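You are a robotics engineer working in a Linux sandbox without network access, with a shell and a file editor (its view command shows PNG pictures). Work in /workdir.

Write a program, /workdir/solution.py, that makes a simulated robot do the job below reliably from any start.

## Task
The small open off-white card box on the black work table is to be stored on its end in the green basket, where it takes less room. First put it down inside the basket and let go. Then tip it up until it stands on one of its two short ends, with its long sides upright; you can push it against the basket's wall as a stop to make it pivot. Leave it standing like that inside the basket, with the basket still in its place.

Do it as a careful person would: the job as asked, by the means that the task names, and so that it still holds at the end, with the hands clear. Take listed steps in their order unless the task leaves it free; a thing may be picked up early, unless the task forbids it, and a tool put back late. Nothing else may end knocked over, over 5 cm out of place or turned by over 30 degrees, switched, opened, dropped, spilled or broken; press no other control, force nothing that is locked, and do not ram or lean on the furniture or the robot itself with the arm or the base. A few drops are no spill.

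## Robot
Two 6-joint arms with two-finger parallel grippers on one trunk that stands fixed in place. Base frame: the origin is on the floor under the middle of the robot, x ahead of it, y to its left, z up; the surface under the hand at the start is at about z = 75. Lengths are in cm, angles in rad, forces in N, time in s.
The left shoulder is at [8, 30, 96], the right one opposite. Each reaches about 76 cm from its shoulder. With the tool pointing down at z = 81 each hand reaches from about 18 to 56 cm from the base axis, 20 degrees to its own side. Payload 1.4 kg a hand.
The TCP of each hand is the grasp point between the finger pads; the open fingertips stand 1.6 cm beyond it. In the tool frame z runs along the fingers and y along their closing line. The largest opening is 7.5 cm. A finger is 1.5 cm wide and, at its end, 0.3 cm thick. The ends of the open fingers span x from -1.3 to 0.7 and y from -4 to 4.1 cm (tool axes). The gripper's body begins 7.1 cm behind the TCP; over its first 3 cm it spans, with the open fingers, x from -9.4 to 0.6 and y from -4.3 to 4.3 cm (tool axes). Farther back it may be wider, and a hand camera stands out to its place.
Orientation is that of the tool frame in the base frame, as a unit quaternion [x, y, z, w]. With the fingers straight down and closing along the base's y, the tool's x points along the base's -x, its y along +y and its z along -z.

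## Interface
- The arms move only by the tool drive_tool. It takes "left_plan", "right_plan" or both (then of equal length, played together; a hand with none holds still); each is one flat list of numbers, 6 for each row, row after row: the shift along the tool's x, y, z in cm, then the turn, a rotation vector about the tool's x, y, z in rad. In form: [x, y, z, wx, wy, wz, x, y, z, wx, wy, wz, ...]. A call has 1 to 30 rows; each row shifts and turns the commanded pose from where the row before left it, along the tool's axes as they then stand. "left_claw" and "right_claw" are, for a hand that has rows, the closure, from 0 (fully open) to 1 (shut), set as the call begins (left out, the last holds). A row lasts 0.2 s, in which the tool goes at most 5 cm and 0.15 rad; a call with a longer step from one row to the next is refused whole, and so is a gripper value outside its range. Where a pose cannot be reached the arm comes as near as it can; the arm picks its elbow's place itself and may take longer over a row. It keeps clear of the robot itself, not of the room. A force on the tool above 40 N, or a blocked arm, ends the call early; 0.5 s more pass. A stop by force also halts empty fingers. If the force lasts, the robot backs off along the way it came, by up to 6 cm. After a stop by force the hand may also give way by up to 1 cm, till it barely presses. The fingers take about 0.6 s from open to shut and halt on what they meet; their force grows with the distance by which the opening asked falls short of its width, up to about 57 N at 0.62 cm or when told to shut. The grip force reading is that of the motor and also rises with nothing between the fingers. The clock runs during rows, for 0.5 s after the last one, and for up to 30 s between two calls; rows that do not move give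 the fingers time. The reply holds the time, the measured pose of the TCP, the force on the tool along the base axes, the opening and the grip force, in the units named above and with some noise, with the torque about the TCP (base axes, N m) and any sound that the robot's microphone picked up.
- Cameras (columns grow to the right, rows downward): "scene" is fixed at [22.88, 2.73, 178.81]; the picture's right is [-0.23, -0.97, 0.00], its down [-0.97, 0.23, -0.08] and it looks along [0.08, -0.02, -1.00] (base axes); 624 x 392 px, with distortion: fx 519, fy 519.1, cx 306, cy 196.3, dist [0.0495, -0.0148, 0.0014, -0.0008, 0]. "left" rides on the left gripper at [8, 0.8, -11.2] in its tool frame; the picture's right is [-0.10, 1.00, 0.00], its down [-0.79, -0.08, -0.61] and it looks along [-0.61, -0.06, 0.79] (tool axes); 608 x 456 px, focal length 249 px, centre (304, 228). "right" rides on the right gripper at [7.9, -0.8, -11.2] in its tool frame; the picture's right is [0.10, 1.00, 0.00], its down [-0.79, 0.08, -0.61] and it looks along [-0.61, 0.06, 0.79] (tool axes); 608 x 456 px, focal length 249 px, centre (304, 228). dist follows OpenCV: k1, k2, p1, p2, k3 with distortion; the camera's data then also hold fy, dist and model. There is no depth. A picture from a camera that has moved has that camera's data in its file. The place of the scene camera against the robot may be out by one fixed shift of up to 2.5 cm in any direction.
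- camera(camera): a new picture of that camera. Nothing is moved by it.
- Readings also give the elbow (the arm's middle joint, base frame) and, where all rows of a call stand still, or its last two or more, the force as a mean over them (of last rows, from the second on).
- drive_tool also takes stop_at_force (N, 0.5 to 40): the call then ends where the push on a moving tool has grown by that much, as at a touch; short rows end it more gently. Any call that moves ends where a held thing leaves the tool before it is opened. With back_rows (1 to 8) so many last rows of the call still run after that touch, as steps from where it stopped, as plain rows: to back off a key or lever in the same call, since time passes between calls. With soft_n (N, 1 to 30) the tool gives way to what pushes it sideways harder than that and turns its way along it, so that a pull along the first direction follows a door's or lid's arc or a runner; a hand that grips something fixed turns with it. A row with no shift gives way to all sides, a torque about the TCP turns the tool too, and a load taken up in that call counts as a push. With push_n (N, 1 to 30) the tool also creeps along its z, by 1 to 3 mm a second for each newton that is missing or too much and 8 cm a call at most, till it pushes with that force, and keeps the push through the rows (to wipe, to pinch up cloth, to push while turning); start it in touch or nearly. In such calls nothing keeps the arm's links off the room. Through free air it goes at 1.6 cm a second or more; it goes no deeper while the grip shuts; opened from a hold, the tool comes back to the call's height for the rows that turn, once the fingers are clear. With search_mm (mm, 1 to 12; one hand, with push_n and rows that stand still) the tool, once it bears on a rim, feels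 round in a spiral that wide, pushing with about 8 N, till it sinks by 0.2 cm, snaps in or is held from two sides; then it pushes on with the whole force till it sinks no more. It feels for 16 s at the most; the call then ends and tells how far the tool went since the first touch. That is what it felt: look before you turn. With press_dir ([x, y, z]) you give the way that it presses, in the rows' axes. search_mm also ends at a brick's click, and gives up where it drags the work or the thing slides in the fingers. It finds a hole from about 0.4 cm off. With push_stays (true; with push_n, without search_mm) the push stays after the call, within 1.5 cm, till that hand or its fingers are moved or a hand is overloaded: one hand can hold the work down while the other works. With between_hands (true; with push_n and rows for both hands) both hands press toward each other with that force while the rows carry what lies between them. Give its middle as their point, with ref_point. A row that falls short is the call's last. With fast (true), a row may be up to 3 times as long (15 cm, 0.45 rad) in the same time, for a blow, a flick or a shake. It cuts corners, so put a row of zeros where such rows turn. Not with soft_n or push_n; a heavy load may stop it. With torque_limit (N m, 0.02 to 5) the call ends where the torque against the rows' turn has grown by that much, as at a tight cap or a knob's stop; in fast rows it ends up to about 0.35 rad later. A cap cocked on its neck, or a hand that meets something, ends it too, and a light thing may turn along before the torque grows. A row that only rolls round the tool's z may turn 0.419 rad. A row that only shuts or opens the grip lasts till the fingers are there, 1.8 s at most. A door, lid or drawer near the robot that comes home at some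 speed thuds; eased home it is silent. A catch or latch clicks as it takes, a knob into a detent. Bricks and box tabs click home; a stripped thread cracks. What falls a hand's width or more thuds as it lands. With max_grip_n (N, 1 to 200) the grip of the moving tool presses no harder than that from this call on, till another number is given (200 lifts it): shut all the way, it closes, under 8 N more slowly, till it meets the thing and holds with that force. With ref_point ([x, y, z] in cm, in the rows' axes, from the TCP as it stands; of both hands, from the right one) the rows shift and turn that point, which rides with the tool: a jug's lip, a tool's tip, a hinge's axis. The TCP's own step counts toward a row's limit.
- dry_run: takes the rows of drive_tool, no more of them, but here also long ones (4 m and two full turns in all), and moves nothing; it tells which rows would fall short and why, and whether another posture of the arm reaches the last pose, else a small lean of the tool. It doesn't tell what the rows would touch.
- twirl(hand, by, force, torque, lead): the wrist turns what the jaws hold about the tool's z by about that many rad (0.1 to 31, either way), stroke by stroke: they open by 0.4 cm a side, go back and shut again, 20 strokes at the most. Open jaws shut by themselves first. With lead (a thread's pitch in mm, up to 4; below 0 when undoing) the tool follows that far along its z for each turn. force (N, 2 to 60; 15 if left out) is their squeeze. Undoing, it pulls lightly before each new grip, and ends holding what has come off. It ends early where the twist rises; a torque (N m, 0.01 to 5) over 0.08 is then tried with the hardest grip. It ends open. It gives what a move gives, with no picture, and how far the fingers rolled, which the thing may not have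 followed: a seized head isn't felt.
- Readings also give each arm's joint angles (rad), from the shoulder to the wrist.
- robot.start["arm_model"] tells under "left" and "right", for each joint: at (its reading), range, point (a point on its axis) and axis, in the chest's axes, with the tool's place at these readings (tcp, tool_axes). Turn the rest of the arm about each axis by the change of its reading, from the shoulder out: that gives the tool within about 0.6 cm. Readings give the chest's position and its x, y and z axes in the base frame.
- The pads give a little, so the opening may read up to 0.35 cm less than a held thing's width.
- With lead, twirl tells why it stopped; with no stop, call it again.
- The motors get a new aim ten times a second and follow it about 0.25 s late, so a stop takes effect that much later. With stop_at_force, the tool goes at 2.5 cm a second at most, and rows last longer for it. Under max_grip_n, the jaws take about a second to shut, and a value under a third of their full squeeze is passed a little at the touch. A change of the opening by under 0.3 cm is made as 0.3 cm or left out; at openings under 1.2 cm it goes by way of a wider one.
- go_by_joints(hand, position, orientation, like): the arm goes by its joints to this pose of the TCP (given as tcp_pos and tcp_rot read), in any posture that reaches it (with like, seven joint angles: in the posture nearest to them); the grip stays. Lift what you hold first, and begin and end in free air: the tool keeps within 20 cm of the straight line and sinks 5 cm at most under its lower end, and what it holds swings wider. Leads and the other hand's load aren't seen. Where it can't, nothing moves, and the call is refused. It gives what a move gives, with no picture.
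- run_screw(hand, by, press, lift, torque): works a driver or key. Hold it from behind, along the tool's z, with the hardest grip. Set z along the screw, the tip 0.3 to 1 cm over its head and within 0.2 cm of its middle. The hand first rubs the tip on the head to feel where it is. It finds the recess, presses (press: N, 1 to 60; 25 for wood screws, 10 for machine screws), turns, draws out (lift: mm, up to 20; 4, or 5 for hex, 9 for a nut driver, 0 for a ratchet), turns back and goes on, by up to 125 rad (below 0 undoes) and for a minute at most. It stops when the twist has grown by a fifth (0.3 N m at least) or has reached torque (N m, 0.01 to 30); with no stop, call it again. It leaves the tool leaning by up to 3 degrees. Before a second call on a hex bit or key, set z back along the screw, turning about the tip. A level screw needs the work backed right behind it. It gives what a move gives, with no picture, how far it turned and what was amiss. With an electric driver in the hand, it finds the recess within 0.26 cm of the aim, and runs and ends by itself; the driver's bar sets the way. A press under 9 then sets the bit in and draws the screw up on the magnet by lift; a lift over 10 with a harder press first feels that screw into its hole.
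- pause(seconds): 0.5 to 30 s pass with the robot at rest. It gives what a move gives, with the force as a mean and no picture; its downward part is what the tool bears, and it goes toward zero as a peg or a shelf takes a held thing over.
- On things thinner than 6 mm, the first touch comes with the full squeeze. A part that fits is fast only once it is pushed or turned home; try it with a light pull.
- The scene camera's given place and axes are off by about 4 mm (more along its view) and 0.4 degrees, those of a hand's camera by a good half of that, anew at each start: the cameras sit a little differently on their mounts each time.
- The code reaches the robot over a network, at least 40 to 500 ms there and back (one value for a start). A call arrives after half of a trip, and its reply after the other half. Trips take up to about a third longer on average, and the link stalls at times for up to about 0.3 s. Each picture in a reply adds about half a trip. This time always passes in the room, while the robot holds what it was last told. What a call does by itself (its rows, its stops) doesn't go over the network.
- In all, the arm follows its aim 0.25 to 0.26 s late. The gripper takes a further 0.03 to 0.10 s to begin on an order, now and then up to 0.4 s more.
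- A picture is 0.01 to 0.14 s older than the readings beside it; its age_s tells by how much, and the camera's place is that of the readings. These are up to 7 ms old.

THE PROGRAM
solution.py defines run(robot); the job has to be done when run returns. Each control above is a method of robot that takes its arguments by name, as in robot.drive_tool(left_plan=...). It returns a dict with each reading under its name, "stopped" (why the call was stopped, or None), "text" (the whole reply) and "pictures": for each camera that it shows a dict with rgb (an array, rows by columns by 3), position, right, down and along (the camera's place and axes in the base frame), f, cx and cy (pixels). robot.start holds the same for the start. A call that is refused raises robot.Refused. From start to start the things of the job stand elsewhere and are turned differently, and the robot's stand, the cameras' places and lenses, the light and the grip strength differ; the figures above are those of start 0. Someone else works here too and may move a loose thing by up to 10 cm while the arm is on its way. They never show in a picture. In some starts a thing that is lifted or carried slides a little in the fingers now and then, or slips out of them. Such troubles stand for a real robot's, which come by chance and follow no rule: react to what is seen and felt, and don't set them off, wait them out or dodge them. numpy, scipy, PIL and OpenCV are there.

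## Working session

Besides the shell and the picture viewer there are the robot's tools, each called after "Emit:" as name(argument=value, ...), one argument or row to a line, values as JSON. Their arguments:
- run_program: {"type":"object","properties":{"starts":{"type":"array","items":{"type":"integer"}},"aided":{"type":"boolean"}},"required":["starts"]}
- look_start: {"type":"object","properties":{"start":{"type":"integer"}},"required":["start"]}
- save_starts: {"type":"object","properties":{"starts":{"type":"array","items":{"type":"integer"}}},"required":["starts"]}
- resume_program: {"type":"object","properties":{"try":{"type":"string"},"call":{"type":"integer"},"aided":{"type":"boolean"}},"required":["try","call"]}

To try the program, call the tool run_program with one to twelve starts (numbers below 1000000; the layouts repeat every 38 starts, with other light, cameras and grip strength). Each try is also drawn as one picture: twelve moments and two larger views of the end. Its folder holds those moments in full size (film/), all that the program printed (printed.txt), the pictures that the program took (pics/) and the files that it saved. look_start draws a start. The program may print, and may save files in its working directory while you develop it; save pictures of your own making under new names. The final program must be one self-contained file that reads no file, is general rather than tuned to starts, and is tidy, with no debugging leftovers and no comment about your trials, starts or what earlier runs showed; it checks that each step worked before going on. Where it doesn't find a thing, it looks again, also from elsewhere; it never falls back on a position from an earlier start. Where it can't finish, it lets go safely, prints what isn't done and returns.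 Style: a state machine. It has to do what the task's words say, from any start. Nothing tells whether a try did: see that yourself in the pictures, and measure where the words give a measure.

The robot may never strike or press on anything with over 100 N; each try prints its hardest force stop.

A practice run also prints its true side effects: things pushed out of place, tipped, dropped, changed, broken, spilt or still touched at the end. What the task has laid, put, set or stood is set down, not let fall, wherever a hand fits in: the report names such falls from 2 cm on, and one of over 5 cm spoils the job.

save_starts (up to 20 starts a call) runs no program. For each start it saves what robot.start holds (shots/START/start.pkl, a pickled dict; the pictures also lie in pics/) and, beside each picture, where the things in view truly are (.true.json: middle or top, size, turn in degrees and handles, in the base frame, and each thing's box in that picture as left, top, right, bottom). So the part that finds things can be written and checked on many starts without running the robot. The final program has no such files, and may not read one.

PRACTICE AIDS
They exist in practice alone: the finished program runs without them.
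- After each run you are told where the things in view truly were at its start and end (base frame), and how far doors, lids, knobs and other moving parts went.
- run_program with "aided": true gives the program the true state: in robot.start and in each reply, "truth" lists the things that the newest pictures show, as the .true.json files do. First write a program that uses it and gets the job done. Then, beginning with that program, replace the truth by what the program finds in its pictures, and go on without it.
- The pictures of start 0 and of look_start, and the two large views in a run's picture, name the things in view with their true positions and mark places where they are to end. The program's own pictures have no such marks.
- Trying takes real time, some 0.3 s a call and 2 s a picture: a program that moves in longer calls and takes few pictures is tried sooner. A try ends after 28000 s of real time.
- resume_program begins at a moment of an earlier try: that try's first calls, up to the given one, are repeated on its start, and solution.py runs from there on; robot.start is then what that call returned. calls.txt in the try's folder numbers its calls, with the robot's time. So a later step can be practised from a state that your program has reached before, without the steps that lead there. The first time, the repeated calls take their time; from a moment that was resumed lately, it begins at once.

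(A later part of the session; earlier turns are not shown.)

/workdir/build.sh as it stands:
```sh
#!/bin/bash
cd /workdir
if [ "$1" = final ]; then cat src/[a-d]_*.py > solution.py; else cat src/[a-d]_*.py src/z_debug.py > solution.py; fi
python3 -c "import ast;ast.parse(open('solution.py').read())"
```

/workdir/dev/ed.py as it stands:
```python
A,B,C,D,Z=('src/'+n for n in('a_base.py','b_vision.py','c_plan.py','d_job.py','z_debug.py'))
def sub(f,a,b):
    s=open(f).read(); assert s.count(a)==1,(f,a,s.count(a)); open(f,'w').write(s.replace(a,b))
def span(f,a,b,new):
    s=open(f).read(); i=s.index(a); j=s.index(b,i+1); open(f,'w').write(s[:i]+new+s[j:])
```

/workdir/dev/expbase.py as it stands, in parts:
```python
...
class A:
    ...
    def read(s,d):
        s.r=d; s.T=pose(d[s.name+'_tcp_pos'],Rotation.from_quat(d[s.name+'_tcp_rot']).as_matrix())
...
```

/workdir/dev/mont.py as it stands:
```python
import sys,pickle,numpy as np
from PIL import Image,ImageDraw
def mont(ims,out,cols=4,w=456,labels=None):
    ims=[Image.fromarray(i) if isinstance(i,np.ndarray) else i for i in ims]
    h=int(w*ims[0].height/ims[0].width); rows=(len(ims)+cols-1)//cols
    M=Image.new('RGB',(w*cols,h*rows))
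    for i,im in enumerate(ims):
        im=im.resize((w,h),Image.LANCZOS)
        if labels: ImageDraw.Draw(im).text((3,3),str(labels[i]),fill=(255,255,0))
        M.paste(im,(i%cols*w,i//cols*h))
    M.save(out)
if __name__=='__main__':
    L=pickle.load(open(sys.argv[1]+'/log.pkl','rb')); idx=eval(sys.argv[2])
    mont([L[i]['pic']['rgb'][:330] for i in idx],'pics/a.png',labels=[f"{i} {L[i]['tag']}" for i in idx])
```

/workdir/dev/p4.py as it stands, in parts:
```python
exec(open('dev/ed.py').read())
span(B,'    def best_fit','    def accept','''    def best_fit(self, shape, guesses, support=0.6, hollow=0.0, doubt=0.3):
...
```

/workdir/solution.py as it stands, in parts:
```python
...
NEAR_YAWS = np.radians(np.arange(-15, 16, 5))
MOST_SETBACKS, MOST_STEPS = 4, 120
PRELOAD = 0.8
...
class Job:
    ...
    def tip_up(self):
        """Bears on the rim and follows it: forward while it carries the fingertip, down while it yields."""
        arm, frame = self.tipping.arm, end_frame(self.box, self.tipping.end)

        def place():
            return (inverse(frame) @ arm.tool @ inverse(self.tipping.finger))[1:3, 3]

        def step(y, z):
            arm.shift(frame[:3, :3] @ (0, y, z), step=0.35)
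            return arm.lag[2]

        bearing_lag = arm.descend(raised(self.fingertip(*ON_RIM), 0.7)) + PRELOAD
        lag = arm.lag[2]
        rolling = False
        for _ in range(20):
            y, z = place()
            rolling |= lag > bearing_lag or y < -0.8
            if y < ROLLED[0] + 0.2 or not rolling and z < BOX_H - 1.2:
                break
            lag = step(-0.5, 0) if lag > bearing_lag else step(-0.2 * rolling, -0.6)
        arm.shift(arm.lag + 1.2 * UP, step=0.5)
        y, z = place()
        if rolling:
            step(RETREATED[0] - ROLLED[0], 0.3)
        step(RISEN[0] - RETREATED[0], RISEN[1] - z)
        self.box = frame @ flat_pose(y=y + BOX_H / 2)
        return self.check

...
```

```bash
cd /workdir; python3 - <<'E'
exec(open('dev/ed.py').read())
sub(D,'MOST_SETBACKS, MOST_STEPS = 4, 120','MOST_SETBACKS, MOST_STEPS = 8, 120')
sub(D,'for _ in range(20):\n            y, z = place()','for _ in range(26):\n            y, z = place()')
E
./build.sh; grep -n "MOST_SETBACKS\|range(26)" solution.py
```

```text
685:MOST_SETBACKS, MOST_STEPS = 8, 120
719:            if setbacks > MOST_SETBACKS:
954:        for _ in range(26):
```

Emit:
run_program(
  starts=[114,118,119,120,121,122,123,125,127,128,129,130],
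)

```text
start 114: the program ran to its end; ended at 104 s after 59 calls; force stops 0; side effects: none; picture: runs/022_start114/film.png
truly, at the start (base frame, cm): small white box middle [33.5, -1.9, 76.7], turned 22.0 degrees; green basket top [39.4, -26.3, 75.4], turned 168.0 degrees; green basket middle [39.4, -26.3, 78.0], turned 168.0 degrees; cord lock button middle [55.9, -32.1, 75.4], slid to -0.0 (shut 0.0, open 0.4); finished cord lock middle [56.4, -32.6, 75.4], turned -134.0 degrees; finished cord lock middle [57.8, -35.8, 75.4], turned -51.0 degrees; bench scale tare button middle [58.4, -18.5, 76.9], slid to -0.0 (shut 0.0, open 0.2); finished cord lock middle [59.6, -33.4, 75.4], turned 119.0 degrees; finished cord lock middle [60.9, -36.8, 75.4], turned 81.0 degrees
truly, at the end (base frame, cm): small white box middle [40.8, -24.5, 79.6], turned -12.0 degrees; green basket top [39.8, -26.4, 75.4], turned 168.0 degrees; green basket middle [39.8, -26.4, 78.0], turned 168.0 degrees; cord lock button middle [57.3, -36.2, 75.4], slid to -0.0 (shut 0.0, open 0.4); cord lock button middle [55.9, -32.1, 75.4], slid to -0.0 (shut 0.0, open 0.4); finished cord lock middle [56.4, -32.6, 75.4], turned -134.0 degrees; finished cord lock middle [57.8, -35.8, 75.4], turned -51.0 degrees
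truly, parts that move: cord lock button slides from 0 (shut) to 4 (open) mm: -0 at the start, -0 to -0 on the way, -0 at the end; bench scale tare button slides from 0 (shut) to 2 (open) mm: -0 at the start, -0 to -0 on the way, -0 at the end
Done: the box stands on its end in the basket.
surv plan appr pinc plan appr pinc carr set_ plan go_o aim_ tip_ chec fini

start 118: the program ran to its end; ended at 123 s after 57 calls; force stops 0; side effects: none; picture: runs/022_start118/film.png
truly, at the start (base frame, cm): small white box middle [35.8, 8.6, 76.7], turned 95.0 degrees; green basket top [38.8, -17.8, 75.4], turned 29.0 degrees; green basket middle [38.8, -17.8, 78.0], turned 29.0 degrees; bench scale tare button middle [58.4, -13.5, 76.9], slid to -0.0 (shut 0.0, open 0.2); cord lock button middle [55.9, -27.1, 75.4], slid to -0.0 (shut 0.0, open 0.4); finished cord lock middle [56.4, -27.6, 75.4], turned -134.0 degrees; cord lock button middle [57.3, -31.2, 75.4], slid to -0.0 (shut 0.0, open 0.4); finished cord lock middle [57.8, -30.8, 75.4], turned -51.0 degrees; finished cord lock middle [59.6, -28.4, 75.4], turned 119.0 degrees; lid middle [64.0, 12.0, 80.9], turned -180.0 degrees; cord lock button middle [60.2, -28.1, 75.4], slid to -0.0 (shut 0.0, open 0.4); finished cord lock middle [60.9, -31.8, 75.4], turned 81.0 degrees; lidded box middle [64.0, 12.0, 78.0], turned -180.0 degrees; cord lock button middle [61.5, -31.9, 75.4], slid to -0.0 (shut 0.0, open 0.4); parts scoop middle [64.8, -21.2, 77.1], turned -180.0 degrees; cord lock button middle [62.8, -29.4, 75.4], slid to -0.0 (shut 0.0, open 0.4)
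truly, at the end (base frame, cm): small white box middle [38.5, -15.8, 79.6], turned 31.0 degrees; green basket top [39.4, -17.8, 75.4], turned 29.0 degrees; green basket middle [39.4, -17.8, 78.0], turned 29.0 degrees
truly, parts that move: bench scale tare button slides from 0 (shut) to 2 (open) mm: -0 at the start, -0 to -0 on the way, -0 at the end; cord lock button slides from 0 (shut) to 4 (open) mm: -0 at the start, -0 to -0 on the way, -0 at the end
Done: the box stands on its end in the basket.
surv plan appr pinc plan appr pinc carr set_ plan go_o aim_ tip_ chec fini

start 119: the program ran to its end; ended at 110 s after 58 calls; force stops 0; side effects: none; picture: runs/022_start119/film.png
truly, at the start (base frame, cm): small white box middle [49.9, 16.2, 76.7], turned 179.0 degrees; green basket top [36.1, -18.9, 75.4], turned -135.0 degrees; green basket middle [36.1, -18.9, 78.0], turned -135.0 degrees; bench scale tare button middle [58.4, -18.5, 76.9], slid to -0.0 (shut 0.0, open 0.2); cord lock button middle [55.9, -32.1, 75.4], slid to -0.0 (shut 0.0, open 0.4); finished cord lock middle [56.4, -32.6, 75.4], turned -134.0 degrees; finished cord lock middle [57.8, -35.8, 75.4], turned -51.0 degrees; finished cord lock middle [59.6, -33.4, 75.4], turned 119.0 degrees; parts scoop middle [64.8, -26.2, 77.1], turned -180.0 degrees
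truly, at the end (base frame, cm): small white box middle [36.8, -18.3, 79.6], turned -138.0 degrees; green basket top [36.5, -18.7, 75.4], turned -135.0 degrees; green basket middle [36.5, -18.7, 78.0], turned -135.0 degrees; cord lock button middle [57.3, -36.2, 75.4], slid to -0.0 (shut 0.0, open 0.4); cord lock button middle [55.9, -32.1, 75.4], slid to -0.0 (shut 0.0, open 0.4); finished cord lock middle [56.4, -32.6, 75.4], turned -134.0 degrees; finished cord lock middle [57.8, -35.8, 75.4], turned -51.0 degrees
truly, parts that move: bench scale tare button slides from 0 (shut) to 2 (open) mm: -0 at the start, -0 to -0 on the way, -0 at the end; cord lock button slides from 0 (shut) to 4 (open) mm: -0 at the start, -0 to -0 on the way, -0 at the end; work lamp switch slides from 0 (shut) to 2 (open) mm: -0 at the start, -0 to -0 on the way, -0 at the end
Done: the box stands on its end in the basket.
surv plan appr pinc carr set_ plan go_o aim_ tip_ chec fini

start 120: the program ran to its end; ended at 91 s after 53 calls; force stops 0; side effects: none; picture: runs/022_start120/film.png
truly, at the start (base frame, cm): small white box middle [42.6, 11.6, 76.7], turned 63.0 degrees; green basket top [34.3, -12.1, 75.4], turned -170.0 degrees; green basket middle [34.3, -12.1, 78.0], turned -170.0 degrees; cord lock button middle [55.9, -27.1, 75.4], slid to -0.0 (shut 0.0, open 0.4); finished cord lock middle [56.4, -27.6, 75.4], turned -134.0 degrees; bench scale tare button middle [58.4, -13.5, 76.9], slid to -0.0 (shut 0.0, open 0.2); finished cord lock middle [57.8, -30.8, 75.4], turned -51.0 degrees; finished cord lock middle [59.6, -28.4, 75.4], turned 119.0 degrees; finished cord lock middle [60.8, -31.9, 75.4], turned 81.0 degrees; finished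 cord lock middle [63.5, -29.4, 75.4], turned -86.0 degrees; parts scoop middle [64.8, -21.2, 77.1], turned 180.0 degrees; finished cord lock middle [64.6, -32.1, 75.4], turned 70.0 degrees; spring stock bag middle [62.2, -39.5, 76.1]; finished cord lock middle [67.1, -28.6, 75.4], turned 19.0 degrees; bench scale middle [67.0, -8.0, 75.9], turned -90.0 degrees; finished cord lock middle [68.7, -32.1, 75.4], turned 153.0 degrees
truly, at the end (base frame, cm): small white box middle [34.9, -13.9, 79.6], turned 12.0 degrees; green basket top [34.2, -11.7, 75.4], turned -170.0 degrees; green basket middle [34.2, -11.7, 78.0], turned -170.0 degrees
truly, parts that move: cord lock button slides from 0 (shut) to 4 (open) mm: -0 at the start, -0 to -0 on the way, -0 at the end; bench scale tare button slides from 0 (shut) to 2 (open) mm: -0 at the start, -0 to -0 on the way, -0 at the end
Done: the box stands on its end in the basket.
surv plan appr pinc carr set_ plan go_o aim_ tip_ chec fini

start 121: the program ran to its end; ended at 110 s after 61 calls; force stops 0; side effects: none; picture: runs/022_start121/film.png
truly, at the start (base frame, cm): small white box middle [34.6, 25.7, 76.7], turned 29.0 degrees; green basket top [38.0, -6.9, 75.4], turned 166.0 degrees; green basket middle [38.0, -6.9, 78.0], turned 166.0 degrees; bench scale tare button middle [58.4, -8.5, 76.9], slid to -0.0 (shut 0.0, open 0.2); lid middle [64.0, 17.0, 80.9], turned -180.0 degrees; cord lock button middle [55.9, -22.1, 75.4], slid to -0.0 (shut 0.0, open 0.4); finished cord lock middle [56.4, -22.6, 75.4], turned -134.0 degrees; lidded box middle [64.0, 17.0, 78.0], turned -180.0 degrees; cord lock button middle [57.3, -26.2, 75.4], slid to -0.0 (shut 0.0, open 0.4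); finished cord lock middle [57.8, -25.8, 75.4], turned -51.0 degrees; finished cord lock middle [59.6, -23.4, 75.4], turned 119.0 degrees
truly, at the end (base frame, cm): small white box middle [38.9, -7.2, 79.6], turned -9.0 degrees; green basket top [38.9, -6.9, 75.4], turned 166.0 degrees; green basket middle [38.9, -6.9, 78.0], turned 166.0 degrees; scorched reject shell middle [56.5, -62.0, 75.4], turned 125.0 degrees
truly, parts that move: bench scale tare button slides from 0 (shut) to 2 (open) mm: -0 at the start, -0 to -0 on the way, -0 at the end; cord lock button slides from 0 (shut) to 4 (open) mm: -0 at the start, -0 to -0 on the way, -0 at the end
Done: the box stands on its end in the basket.
surv plan appr pinc plan appr pinc carr set_ plan go_o aim_ tip_ chec fini

start 122: the program ran to its end; ended at 174 s after 64 calls; force stops 0; side effects: none; picture: runs/022_start122/film.png
truly, at the start (base frame, cm): small white box middle [52.1, 17.2, 76.7], turned -160.0 degrees; green basket top [39.1, -12.0, 75.4], turned 167.0 degrees; green basket middle [39.1, -12.0, 78.0], turned 167.0 degrees; finished cord lock middle [61.4, -22.6, 75.4], turned -134.0 degrees; bench scale tare button middle [63.4, -8.5, 76.9], slid to -0.0 (shut 0.0, open 0.2); finished cord lock middle [62.8, -25.8, 75.4], turned -51.0 degrees; finished cord lock middle [64.6, -23.4, 75.4], turned 119.0 degrees
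truly, at the end (base frame, cm): small white box middle [37.7, -15.5, 77.1], turned 170.0 degrees; green basket top [39.1, -12.0, 75.4], turned 167.0 degrees; green basket middle [39.1, -12.0, 78.0], turned 167.0 degrees
truly, parts that move: bench scale tare button slides from 0 (shut) to 2 (open) mm: -0 at the start, -0 to -0 on the way, -0 at the end; cord lock button slides from 0 (shut) to 4 (open) mm: -0 at the start, -0 to -0 on the way, -0 at the end
go_over_box: the basket is not round the box
go_over_box: the box is not where it was
go_over_box: the basket is not round the box
go_over_box: the box is not where it was
go_over_box: the box is not where it was put
go_over_box: the box is not where it was put
go_over_box: the box is not where it was
go_over_box: the box is not where it was
go_over_box: the basket is not round the box
Not done: the box is in the basket but does not stand on its end.
surv plan appr pinc carr set_ plan go_o ! reco surv plan go_o ! reco surv plan go_o ! reco surv plan go_o ! reco surv plan go_o ! reco surv plan go_o ! reco surv plan go_o ! reco surv plan go_o ! reco surv plan go_o ! reco

start 123: the program ran to its end; ended at 99 s after 61 calls; force stops 0; side effects: none; picture: runs/022_start123/film.png
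truly, at the start (base frame, cm): small white box middle [54.2, 11.9, 76.7], turned -54.0 degrees; green basket top [42.0, -15.9, 75.4], turned -129.0 degrees; green basket middle [42.0, -15.9, 78.0], turned -129.0 degrees; bench scale tare button middle [63.4, -13.5, 76.9], slid to -0.0 (shut 0.0, open 0.2); cord lock button middle [60.9, -27.1, 75.4], slid to -0.0 (shut 0.0, open 0.4); finished cord lock middle [61.4, -27.6, 75.4], turned -134.0 degrees; cord lock button middle [62.3, -31.2, 75.4], slid to -0.0 (shut 0.0, open 0.4); finished cord lock middle [62.8, -30.8, 75.4], turned -51.0 degrees
truly, at the end (base frame, cm): small white box middle [41.8, -15.3, 79.6], turned -131.0 degrees; green basket top [42.4, -15.5, 75.4], turned -130.0 degrees; green basket middle [42.4, -15.5, 78.0], turned -130.0 degrees
truly, parts that move: bench scale tare button slides from 0 (shut) to 2 (open) mm: -0 at the start, -0 to -0 on the way, -0 at the end; cord lock button slides from 0 (shut) to 4 (open) mm: -0 at the start, -0 to -0 on the way, -0 at the end; work lamp switch slides from 0 (shut) to 2 (open) mm: -0 at the start, -0 to -0 on the way, -0 at the end
Done: the box stands on its end in the basket.
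surv plan appr pinc carr set_ plan go_o aim_ tip_ chec fini

start 125: the program ran to its end; ended at 108 s after 61 calls; force stops 0; side effects: none; picture: runs/022_start125/film.png
truly, at the start (base frame, cm): small white box middle [31.0, 23.2, 76.7], turned 144.0 degrees; green basket top [31.9, -9.6, 75.4], turned -157.0 degrees; green basket middle [31.9, -9.6, 78.0], turned -157.0 degrees; bench scale tare button middle [53.4, -8.5, 76.9], slid to -0.0 (shut 0.0, open 0.2); cord lock button middle [50.9, -22.1, 75.4], slid to -0.0 (shut 0.0, open 0.4); finished cord lock middle [51.4, -22.6, 75.4], turned -134.0 degrees; lid middle [59.0, 17.0, 80.9], turned -180.0 degrees; finished cord lock middle [52.8, -25.8, 75.4], turned -51.0 degrees; finished cord lock middle [54.6, -23.4, 75.4], turned 119.0 degrees; lidded box middle [59.0, 17.0, 78.0], turned -180.0 degrees; finished cord lock middle [55.9, -26.8, 75.4], turned 81.0 degrees; parts scoop middle [59.8, -16.2, 77.1], turned -180.0 degrees; finished cord lock middle [58.5, -24.4, 75.4], turned -86.0 degrees; finished cord lock middle [59.6, -27.1, 75.4], turned 70.0 degrees; bench scale middle [62.0, -3.0, 75.9], turned -90.0 degrees; finished cord lock middle [62.1, -23.5, 75.4], turned 19.0 degrees
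truly, at the end (base frame, cm): small white box middle [32.9, -10.8, 79.6], turned 20.0 degrees; green basket top [32.4, -9.0, 75.4], turned -158.0 degrees; green basket middle [32.4, -9.0, 78.0], turned -158.0 degrees; shell stock bag middle [56.9, -45.1, 76.6]; cord lock button middle [52.3, -26.2, 75.4], slid to -0.0 (shut 0.0, open 0.4); spring stock bag middle [57.2, -34.5, 76.1]; plastic tub middle [60.5, -55.0, 79.3], turned 90.0 degrees; finished cord lock middle [52.8, -25.8, 75.4], turned -51.0 degrees; cord lock button middle [50.9, -22.1, 75.4], slid to -0.0 (shut 0.0, open 0.4); finished cord lock middle [51.4, -22.6, 75.4], turned -134.0 degrees
truly, parts that move: bench scale tare button slides from 0 (shut) to 2 (open) mm: -0 at the start, -0 to -0 on the way, -0 at the end; cord lock button slides from 0 (shut) to 4 (open) mm: -0 at the start, -0 to -0 on the way, -0 at the end
Done: the box stands on its end in the basket.
surv plan appr pinc plan appr pinc carr set_ plan go_o aim_ tip_ chec fini

start 127: the program ran to its end; ended at 98 s after 57 calls; force stops 0; side effects: none; picture: runs/022_start127/film.png
truly, at the start (base frame, cm): small white box middle [33.8, 10.0, 76.7], turned 22.0 degrees; green basket top [39.6, -19.3, 75.4], turned 177.0 degrees; green basket middle [39.6, -19.3, 78.0], turned 177.0 degrees; cord lock button middle [50.9, -32.1, 75.4], slid to -0.0 (shut 0.0, open 0.4); finished cord lock middle [51.4, -32.6, 75.4], turned -134.0 degrees; bench scale tare button middle [53.4, -18.5, 76.9], slid to -0.0 (shut 0.0, open 0.2); finished cord lock middle [52.8, -35.8, 75.4], turned -51.0 degrees; finished cord lock middle [54.6, -33.4, 75.4], turned 119.0 degrees; lid middle [59.0, 7.0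, 80.9], turned -180.0 degrees; finished cord lock middle [55.8, -36.9, 75.4], turned 81.0 degrees; lidded box middle [59.0, 7.0, 78.0], turned -180.0 degrees; finished cord lock middle [58.5, -34.4, 75.4], turned -86.0 degrees; parts scoop middle [59.8, -26.2, 77.1], turned 180.0 degrees; finished cord lock middle [59.6, -37.1, 75.4], turned 70.0 degrees; spring stock bag middle [57.2, -44.5, 76.1]; finished cord lock middle [62.1, -33.6, 75.4], turned 19.0 degrees
truly, at the end (base frame, cm): small white box middle [40.5, -18.0, 79.6], turned 0.0 degrees; green basket top [40.0, -19.9, 75.4], turned 177.0 degrees; green basket middle [40.0, -19.9, 78.0], turned 177.0 degrees; cord lock button middle [52.3, -36.3, 75.4], slid to -0.0 (shut 0.0, open 0.4); cord lock button middle [50.9, -32.1, 75.4], slid to -0.0 (shut 0.0, open 0.4); finished cord lock middle [51.4, -32.6, 75.4], turned -134.0 degrees; finished cord lock middle [52.8, -35.8, 75.4], turned -51.0 degrees; spring stock bag middle [57.2, -44.5, 76.1]; finished cord lock middle [54.6, -33.4, 75.4], turned 119.0 degrees; finished cord lock middle [55.8, -36.9, 75.4], turned 81.0 degrees; shell stock bag middle [56.9, -55.2, 76.6]; cord lock button middle [55.2, -33.1, 75.4], slid to -0.0 (shut 0.0, open 0.4); cord lock button middle [56.5, -37.0, 75.4], slid to -0.0 (shut 0.0, open 0.4); cord lock button middle [57.8, -34.4, 75.4], slid to -0.0 (shut 0.0, open 0.4); finished cord lock middle [58.5, -34.4, 75.4], turned -86.0 degrees; finished cord lock middle [59.6, -37.1, 75.4], turned 70.0 degrees
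truly, parts that move: cord lock button slides from 0 (shut) to 4 (open) mm: -0 at the start, -0 to -0 on the way, -0 at the end; bench scale tare button slides from 0 (shut) to 2 (open) mm: -0 at the start, -0 to -0 on the way, -0 at the end
Done: the box stands on its end in the basket.
surv plan appr pinc carr set_ plan go_o aim_ tip_ chec fini

start 128: the program ran to its end; ended at 109 s after 58 calls; force stops 0; side effects: none; picture: runs/022_start128/film.png
truly, at the start (base frame, cm): small white box middle [39.7, 19.8, 76.7], turned 55.0 degrees; green basket top [37.8, -0.4, 75.4], turned 86.0 degrees; green basket middle [37.8, -0.4, 78.0], turned 86.0 degrees; bench scale tare button middle [58.4, -8.5, 76.9], slid to -0.0 (shut 0.0, open 0.2); lid middle [64.0, 17.0, 80.9], turned -180.0 degrees; finished cord lock middle [56.4, -22.6, 75.4], turned -134.0 degrees; lidded box middle [64.0, 17.0, 78.0], turned -180.0 degrees; finished cord lock middle [57.8, -25.8, 75.4], turned -51.0 degrees; finished cord lock middle [59.6, -23.4, 75.4], turned 119.0 degrees
truly, at the end (base frame, cm): small white box middle [38.0, 0.4, 79.6], turned -98.0 degrees; green basket top [36.6, 0.5, 75.4], turned 86.0 degrees; green basket middle [36.6, 0.5, 78.0], turned 86.0 degrees
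truly, parts that move: bench scale tare button slides from 0 (shut) to 2 (open) mm: -0 at the start, -0 to -0 on the way, -0 at the end; cord lock button slides from 0 (shut) to 4 (open) mm: -0 at the start, -0 to -0 on the way, -0 at the end
Done: the box stands on its end in the basket.
surv plan appr pinc carr set_ plan go_o aim_ tip_ chec fini

start 129: the program ran to its end; ended at 101 s after 57 calls; force stops 0; side effects: none; picture: runs/022_start129/film.png
truly, at the start (base frame, cm): small white box middle [37.3, 14.8, 76.7], turned 9.0 degrees; green basket top [40.9, -13.1, 75.4], turned 19.0 degrees; green basket middle [40.9, -13.1, 78.0], turned 19.0 degrees; bench scale tare button middle [58.4, -13.5, 76.9], slid to -0.0 (shut 0.0, open 0.2); cord lock button middle [55.9, -27.1, 75.4], slid to -0.0 (shut 0.0, open 0.4); finished cord lock middle [56.4, -27.6, 75.4], turned -134.0 degrees
truly, at the end (base frame, cm): small white box middle [41.1, -12.5, 79.6], turned 17.0 degrees; green basket top [41.2, -12.6, 75.4], turned 19.0 degrees; green basket middle [41.2, -12.6, 78.0], turned 19.0 degrees; cord lock button middle [57.3, -31.3, 75.4], slid to -0.0 (shut 0.0, open 0.4); cord lock button middle [55.9, -27.1, 75.4], slid to -0.0 (shut 0.0, open 0.4)
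truly, parts that move: bench scale tare button slides from 0 (shut) to 2 (open) mm: -0 at the start, -0 to -0 on the way, -0 at the end; cord lock button slides from 0 (shut) to 4 (open) mm: -0 at the start, -0 to -0 on the way, -0 at the end
Done: the box stands on its end in the basket.
surv plan appr pinc carr set_ plan go_o aim_ tip_ chec fini

start 130: the program ran to its end; ended at 97 s after 59 calls; force stops 0; side effects: none; picture: runs/022_start130/film.png
truly, at the start (base frame, cm): small white box middle [40.9, 12.9, 76.7], turned 109.0 degrees; green basket top [44.5, -13.0, 75.4], turned 8.0 degrees; green basket middle [44.5, -13.0, 78.0], turned 8.0 degrees; bench scale tare button middle [63.4, -13.5, 76.9], slid to -0.0 (shut 0.0, open 0.2); cord lock button middle [60.9, -27.1, 75.4], slid to -0.0 (shut 0.0, open 0.4); finished cord lock middle [61.4, -27.6, 75.4], turned -134.0 degrees; finished cord lock middle [62.8, -30.8, 75.4], turned -51.0 degrees
truly, at the end (base frame, cm): small white box middle [45.3, -14.1, 79.6], turned -172.0 degrees; green basket top [44.8, -12.5, 75.4], turned 8.0 degrees; green basket middle [44.8, -12.5, 78.0], turned 8.0 degrees
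truly, parts that move: bench scale tare button slides from 0 (shut) to 2 (open) mm: -0 at the start, -0 to -0 on the way, -0 at the end; cord lock button slides from 0 (shut) to 4 (open) mm: -0 at the start, -0 to -0 on the way, -0 at the end
Done: the box stands on its end in the basket.
surv plan appr pinc carr set_ plan go_o aim_ tip_ chec fini
```

```bash
cd /workdir; sed -n 1,130p runs/022_start122/trace.txt; ls runs/022_start122/pics | head -40
```

```text
[0] survey box None bk None
    l 9 at [ 23.73  46.44 100.88] lag [ 0.19  0.09 -0.12] op 7.5
    r 13 at [ 23.94 -46.42 100.87] lag [ 0.38 -0.05 -0.13] op 7.5
  pic 0 scene 
    fit basket (39.1 -11.7 75.0 y166) sup 0.79 seen 1.00 dbt 0.10 hol 0.00 miss 0.48 err [ 0.03  0.   -0.19]
    fit lying (52.5 17.9 75.0 y21) sup 1.00 seen 1.00 dbt 0.12 hol 0.57 miss 0.54 err [ 0.    0.03 -0.32]
[3] plan box (52.5 17.9 75.0 y21) bk (39.1 -11.7 75.0 y166)
[3] approach box (52.5 17.9 75.0 y21) bk (39.1 -11.7 75.0 y166)
    l 19 at [49.06 21.28 86.95] lag [-0.38  0.18  0.25] op 3.89
  pic 1 left 
    fit lying (51.7 17.0 75.0 y19) sup 1.00 seen 1.00 dbt 0.03 hol 1.00 miss 0.12 err [ 0.31  0.81 -0.15]
[5] pinch box (51.7 17.0 75.0 y19) bk (39.1 -11.7 75.0 y166)
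    l 4 at [48.92 20.34 83.5 ] lag [0.19 0.05 0.65] op 3.89
  pic 2 left 
    fit lying (51.7 16.9 75.0 y19) sup 0.99 seen 0.94 dbt 0.03 hol 1.00 miss 0.17 err [ 0.26  0.82 -0.18]
    l 2 at [48.96 20.25 82.03] lag [0.23 0.04 0.65] op 3.89
    l 6 at [48.82 20.22 77.93] lag [0.32 0.04 0.71] op 3.89
    l 7 at [48.62 20.21 77.59] lag [0.12 0.03 0.37] op 0.25
    l 10 at [48.19 20.35 86.29] lag [-0.31  0.17 -0.73] op 0.25
[11] carry box (51.7 16.9 75.0 y19) bk (39.1 -11.7 75.0 y166)
    l 22 at [ 37.55 -11.12  88.14] lag [0.07 0.04 0.54] op 0.25
  pic 3 left 
    fit basket (38.6 -12.6 75.0 y165) sup 0.95 seen 0.80 dbt 0.02 hol 0.00 miss 0.24 err [ 0.63 -0.   -0.71]
[13] set_down box (51.7 16.9 75.0 y19) bk (38.6 -12.6 75.0 y165)
    l 3 at [ 37.27 -11.98  86.78] lag [0.31 0.05 0.96] op 0.25
    l 1 at [ 36.93 -11.98  86.4 ] lag [0.28 0.09 0.58] op 0.25
    l 9 at [ 36.91 -12.18  81.05] lag [ 0.23 -0.06  1.02] op 0.25
    l 1 at [ 36.88 -12.07  80.6 ] lag [ 0.15 -0.11  0.87] op 0.25
    l 2 at [ 36.85 -12.09  80.2 ] lag [ 0.12 -0.13  0.87] op 0.25
    l 2 at [ 36.96 -12.15  79.87] lag [ 0.23 -0.19  0.94] op 0.25
    l 2 at [ 36.93 -12.07  79.42] lag [ 0.2  -0.11  0.89] op 0.25
    l 2 at [ 36.92 -12.08  79.13] lag [ 0.19 -0.12  1.  ] op 0.25
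    l 2 at [ 36.88 -12.16  78.65] lag [ 0.15 -0.2   0.92] op 0.25
    l 2 at [ 36.92 -12.2   78.41] lag [ 0.19 -0.24  1.08] op 0.25
    l 2 at [ 36.96 -12.23  78.36] lag [ 0.23 -0.27  1.43] op 0.25
    l 2 at [ 36.95 -12.3   78.35] lag [ 0.22 -0.34  1.82] op 0.25
    l 7 at [ 36.98 -12.23  78.41] lag [ 0.25 -0.27  1.88] op 1.46
    l 12 at [ 36.73 -11.8   86.76] lag [ 0.    0.16 -0.77] op 1.46
[27] plan box (37.6 -16.4 75.4 y-15) bk (38.6 -12.6 75.0 y165)
[27] go_over_box box (37.6 -16.4 75.4 y-15) bk (38.6 -12.6 75.0 y165)
    l 35 at [ 23.72  46.41 100.93] lag [ 0.18  0.06 -0.07] op 1.46
    r 23 at [ 38.96 -13.05  87.78] lag [-0.17 -0.27  0.14] op 1.51
  pic 4 right 
    fit lying (37.4 -15.0 75.4 y-12) sup 1.00 seen 1.00 dbt 0.03 hol 0.44 miss 0.13 err [-0.83  0.15  0.21]
    fit standing None
    fit basket None
  !! Setback('the basket is not round the box')
[31] recover box (37.4 -15.0 75.4 y-12) bk (38.3 -11.1 75.0 y168)
[31] survey box (37.4 -15.0 75.4 y-12) bk (38.3 -11.1 75.0 y168)
    r 23 at [ 23.59 -46.54 100.8 ] lag [ 0.03 -0.17 -0.2 ] op 1.51
  pic 5 scene 
    fit basket (39.1 -11.7 75.0 y-14) sup 0.79 seen 1.00 dbt 0.11 hol 0.00 miss 0.48 err [ 0.03  0.   -0.17]
    fit lying (38.0 -15.2 75.4 y169) sup 0.95 seen 1.00 dbt 0.16 hol 0.56 miss 0.76 err [ 0.02 -0.   -0.23]
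[33] plan box (38.0 -15.2 75.4 y-11) bk (39.1 -11.7 75.0 y166)
[33] go_over_box box (38.0 -15.2 75.4 y-11) bk (39.1 -11.7 75.0 y166)
    r 23 at [ 39.02 -11.7   87.8 ] lag [-0.27 -0.26  0.16] op 1.51
  pic 6 right 
    fit lying None
    fit standing None
  !! Setback('the box is not where it was')
[35] recover box (38.0 -15.2 75.4 y-11) bk (39.1 -11.7 75.0 y166)
[35] survey box (38.0 -15.2 75.4 y-11) bk (39.1 -11.7 75.0 y166)
    r 23 at [ 23.64 -46.5  100.81] lag [ 0.08 -0.13 -0.19] op 1.51
  pic 7 scene 
    fit basket (39.1 -11.7 75.0 y166) sup 0.77 seen 1.00 dbt 0.11 hol 0.00 miss 0.51 err [ 0.03  0.   -0.17]
    fit lying (38.0 -15.2 75.4 y169) sup 0.95 seen 1.00 dbt 0.16 hol 0.56 miss 0.74 err [ 0.03 -0.   -0.24]
[37] plan box (38.0 -15.2 75.4 y-11) bk (39.1 -11.7 75.0 y166)
[37] go_over_box box (38.0 -15.2 75.4 y-11) bk (39.1 -11.7 75.0 y166)
    r 24 at [ 39.04 -11.72  87.82] lag [-0.25 -0.29  0.18] op 1.51
  pic 8 right 
    fit lying (37.3 -15.1 75.4 y168) sup 1.00 seen 1.00 dbt 0.02 hol 0.41 miss 0.12 err [-1.2   0.37  0.21]
    fit standing None
    fit basket None
  !! Setback('the basket is not round the box')
[39] recover box (37.3 -15.1 75.4 y-12) bk (38.5 -11.6 75.0 y165)
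[39] survey box (37.3 -15.1 75.4 y-12) bk (38.5 -11.6 75.0 y165)
    r 24 at [ 23.74 -46.55 100.77] lag [ 0.18 -0.18 -0.23] op 1.51
  pic 9 scene 
    fit basket (39.1 -11.7 75.0 y166) sup 0.79 seen 1.00 dbt 0.11 hol 0.00 miss 0.48 err [ 0.03  0.   -0.16]
    fit lying (38.0 -15.2 75.4 y169) sup 0.92 seen 1.00 dbt 0.15 hol 0.56 miss 0.75 err [ 0.03 -0.   -0.23]
[41] plan box (38.0 -15.2 75.4 y-11) bk (39.1 -11.7 75.0 y166)
[41] go_over_box box (38.0 -15.2 75.4 y-11) bk (39.1 -11.7 75.0 y166)
    r 24 at [ 39.04 -11.63  87.92] lag [-0.24 -0.22  0.28] op 1.51
  pic 10 right 
    fit lying None
    fit standing None
  !! Setback('the box is not where it was')
[43] recover box (38.0 -15.2 75.4 y-11) bk (39.1 -11.7 75.0 y166)
[43] survey box (38.0 -15.2 75.4 y-11) bk (39.1 -11.7 75.0 y166)
    r 24 at [ 23.59 -46.55 100.86] lag [ 0.03 -0.18 -0.14] op 1.51
  pic 11 scene 
    fit basket (39.1 -11.7 75.0 y-14) sup 0.77 seen 1.00 dbt 0.11 hol 0.00 miss 0.49 err [ 0.03  0.   -0.17]
    fit lying (38.0 -15.2 75.4 y169) sup 0.95 seen 1.00 dbt 0.16 hol 0.59 miss 0.75 err [ 0.03 -0.   -0.24]
[45] plan box (38.0 -15.2 75.4 y-11) bk (39.1 -11.7 75.0 y166)
[45] go_over_box box (38.0 -15.2 75.4 y-11) bk (39.1 -11.7 75.0 y166)
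    r 24 at [ 39.21 -11.6   87.8 ] lag [-0.07 -0.17  0.16] op 1.51
  pic 12 right 
    fit lying (36.5 -13.8 75.4 y77) sup 0.62 seen 1.00 dbt 0.05 hol 0.42 miss 0.74 err [ 3.5  -2.34 -1.56]
    fit standing None
  !! Setback('the box is not where it was put')
[47] recover box (36.5 -13.8 75.4 y77) bk (39.1 -11.7 75.0 y166)
[47] survey box (36.5 -13.8 75.4 y77) bk (39.1 -11.7 75.0 y166)
    r 24 at [ 23.75 -46.59 100.78] lag [ 0.19 -0.22 -0.22] op 1.51
  pic 13 scene 
    fit basket (39.1 -11.7 75.0 y166) sup 0.78 seen 1.00 dbt 0.11 hol 0.00 miss 0.47 err [ 0.03  0.   -0.19]
    fit lying (38.0 -15.2 75.4 y170) sup 0.89 seen 1.00 dbt 0.15 hol 0.56 miss 0.75 err [ 0.03 -0.   -0.25]
[49] plan box (38.0 -15.2 75.4 y-10) bk (39.1 -11.7 75.0 y166)
[49] go_over_box box (38.0 -15.2 75.4 y-10) bk (39.1 -11.7 75.0 y166)
    r 24 at [ 39.09 -11.63  87.67] lag [-0.19 -0.22  0.03] op 1.51
  pic 14 right 
    fit lying (36.4 -13.8 75.4 y77) sup 0.66 seen 1.00 dbt 0.06 hol 0.39 miss 0.75 err [ 3.49 -2.29 -1.59]
    fit standing None
  !! Setback('the box is not where it was put')
[51] recover box (36.4 -13.8 75.4 y77) bk (39.1 -11.7 75.0 y166)
[51] survey box (36.4 -13.8 75.4 y77) bk (39.1 -11.7 75.0 y166)
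    r 24 at [ 23.71 -46.55 100.67] lag [ 0.15 -0.18 -0.33] op 1.51
  pic 15 scene 
    fit basket (39.2 -11.7 75.0 y166) sup 0.78 seen 1.00 dbt 0.11 hol 0.00 miss 0.50 err [ 0.03  0.   -0.18]
    fit lying (38.0 -15.2 75.4 y169) sup 0.89 seen 1.00 dbt 0.15 hol 0.56 miss 0.75 err [ 0.03 -0.   -0.25]
[53] plan box (38.0 -15.2 75.4 y-11) bk (39.2 -11.7 75.0 y166)
[53] go_over_box box (38.0 -15.2 75.4 y-11) bk (39.2 -11.7 75.0 y166)
    r 24 at [ 39.18 -11.64  87.79] lag [-0.1  -0.22  0.15] op 1.51
  pic 16 right 
    fit lying None
    fit standing None
  !! Setback('the box is not where it was')
[55] recover box (38.0 -15.2 75.4 y-11) bk (39.2 -11.7 75.0 y166)
[55] survey box (38.0 -15.2 75.4 y-11) bk (39.2 -11.7 75.0 y166)
    r 24 at [ 23.63 -46.6  100.68] lag [ 0.07 -0.23 -0.32] op 1.51
  pic 17 scene 
000_left.json
000_left.png
000_right.json
000_right.png
000_scene.json
000_scene.png
004_scene.json
004_scene.png
007_left.json
007_left.png
009_left.json
009_left.png
017_left.json
017_left.png
040_right.json
040_right.png
043_scene.json
043_scene.png
046_right.json
046_right.png
049_scene.json
049_scene.png
052_right.json
052_right.png
055_scene.json
055_scene.png
058_right.json
058_right.png
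061_scene.json
061_scene.png
064_right.json
064_right.png
066_scene.json
066_scene.png
069_right.json
069_right.png
071_scene.json
071_scene.png
074_right.json
074_right.png
```

View /workdir/runs/022_start122/film.png

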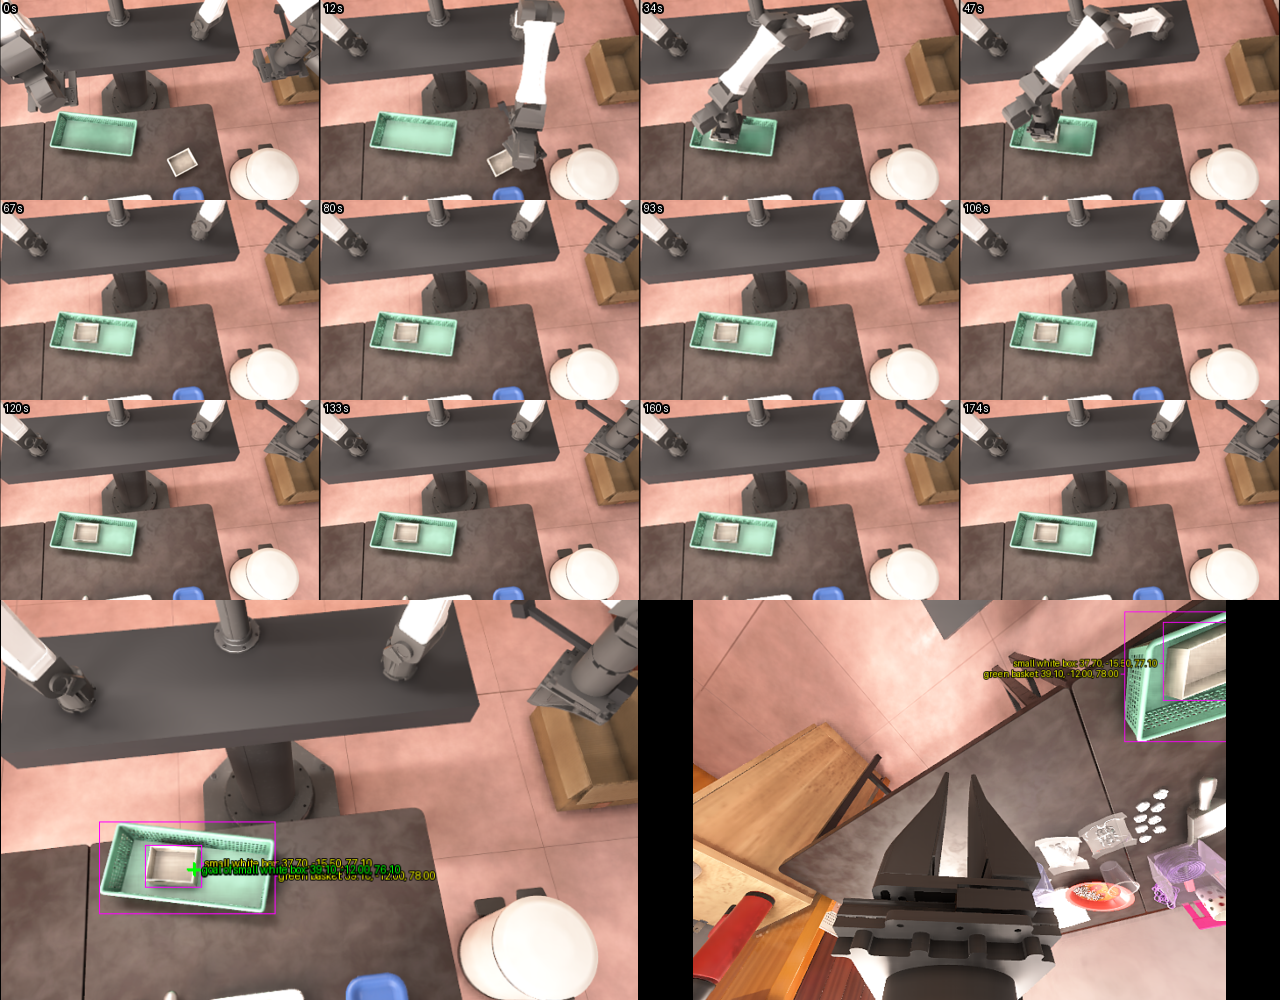

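```bash
cd /workdir; python3 - <<'E'
from PIL import Image
a=[Image.open(f'runs/022_start122/pics/{n}.png') for n in ('040_right','046_right')]
W=Image.new('RGB',(608*2,456))
for i,x in enumerate(a): W.paste(x,(608*i,0))
W.save('/tmp/a.png')
E
cat dev/bk.py; cat dev/tools.py; ls dev
```

```text
from tools import *
ims=[];lab=[]
for run,s,i in eval(sys.argv[1]):
    L=pickle.load(open(f'runs/{run:03d}_start{s}/log.pkl','rb')); e,v,A=logview(L,i); S=e['basket']
    G=[S]+v.search(BASKET,S[:3,3],6,yaw_of(S)+NEAR_YAWS)[:2]
    F=[v.fit(BASKET,BASKET.bodies[0],g) for g in G]
    for g,f in zip(G,F): print(run,s,i,diff(g,S),'->',f and diff(f.T,S),fs(f))
    f=max(filter(None,F),key=merit,default=None)
    ims.append(draw(v,[f],1)); lab.append((s,i,e['cam']))
mont(ims,'pics/a.png',cols=3,w=600,labels=lab)
import sys,pickle,json,time,glob,os
sys.path.insert(0,'dev')
from mont import mont
for _f in sorted(glob.glob('src/[a-d]_*.py')): exec(compile(open(_f).read(),_f,'exec'))
def truth(s):
    T={}
    for c in ('scene','left','right'):
        for t in json.load(open(f'shots/{s}/pics/000_{c}.true.json'))['things']:
            if 'centre' in t and t['name'] in('small white box','green basket'): T[t['name']]=t
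    return P(T['small white box']),P(T['green basket'])
def P(t): return flat_pose(*t['centre'][:2],t['foot_top_z'][0],np.radians(t['yaw']))
def diff(A,B): return np.r_[A[:2,3]-B[:2,3],np.degrees(wrap(yaw_of(A)-yaw_of(B),np.pi))]
class FakeRobot:
    def __init__(s,start): s.start=start
def arms(d): return [Arm(FakeRobot(d),n) for n in ('left','right')]
def draw(v,fits,z=2):
    im=cv2.resize(np.clip(255*v.rgb*(0.6+0.4*v.valid[...,None]),0,255).astype(np.uint8),None,fx=z,fy=z,interpolation=cv2.INTER_CUBIC)
    for f in fits:
        if f is None: continue
        pts=np.vstack([v.outline(b,f.shape.mouth,f.T,f.error)[0] for b in f.shape.bodies[:1]])
        for p in v.project(apply(f.T,pts),f.error): cv2.circle(im,tuple(int(x) for x in np.round((p+.5)*z-.5)),1,(255,0,0) if f.shape is BASKET else (0,80,255),-1)
    return im
def fs(f): return 'None' if f is None else 'sup %.2f seen %.2f dbt %.2f hol %.2f miss %.2f err %s'%(f.support,f.seen,f.doubt,f.hollow,f.miss,np.r_[np.degrees(f.error[:2]),f.error[2]])
np.set_printoptions(precision=2,suppress=True,linewidth=200)
class FakeArm(Arm):
    def __init__(s,start,name,state):
        Arm.__init__(s,FakeRobot(start),name); s.read,s.opening,s.held=state
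def load(run):
    return pickle.load(open(glob.glob(f'runs/{run:03d}_*')[0]+'/log.pkl','rb'))
def logview(L,i):
    e=L['log'][i]; A={n:FakeArm(L['start'],n,st) for n,st in e['arms'].items()}
    v=View(e['pic'],A.get(e['cam']))
    for n,a in A.items():
        if n!=e['cam']: v.hide_arm(a)
    return e,v,A
def crop(im,c,w,h):
    x0,y0=int(c[0]-w/2),int(c[1]-h/2)
    return cv2.copyMakeBorder(im,1000,1000,1000,1000,0)[y0+1000:y0+1000+h,x0+1000:x0+1000+w]
bk.py
bk2.py
bk3.py
e1.py
e2.py
ed.py
enum.txt
ev.py
exp1.py
exp2.py
exp3.py
exp3_ok.py
exp3base.py
expbase.py
hb.py
kin.py
mkexp.py
model0.py
mont.py
p1.py
p2.py
p3.py
p4.py
show.py
src_wallpush
t_aim.py
t_e.py
t_k.py
t_kin.py
t_l.py
t_p.py
t_v1.py
t_v2.py
t_v3.py
t_v4.py
t_v5.py
tools.py
vis.py
```

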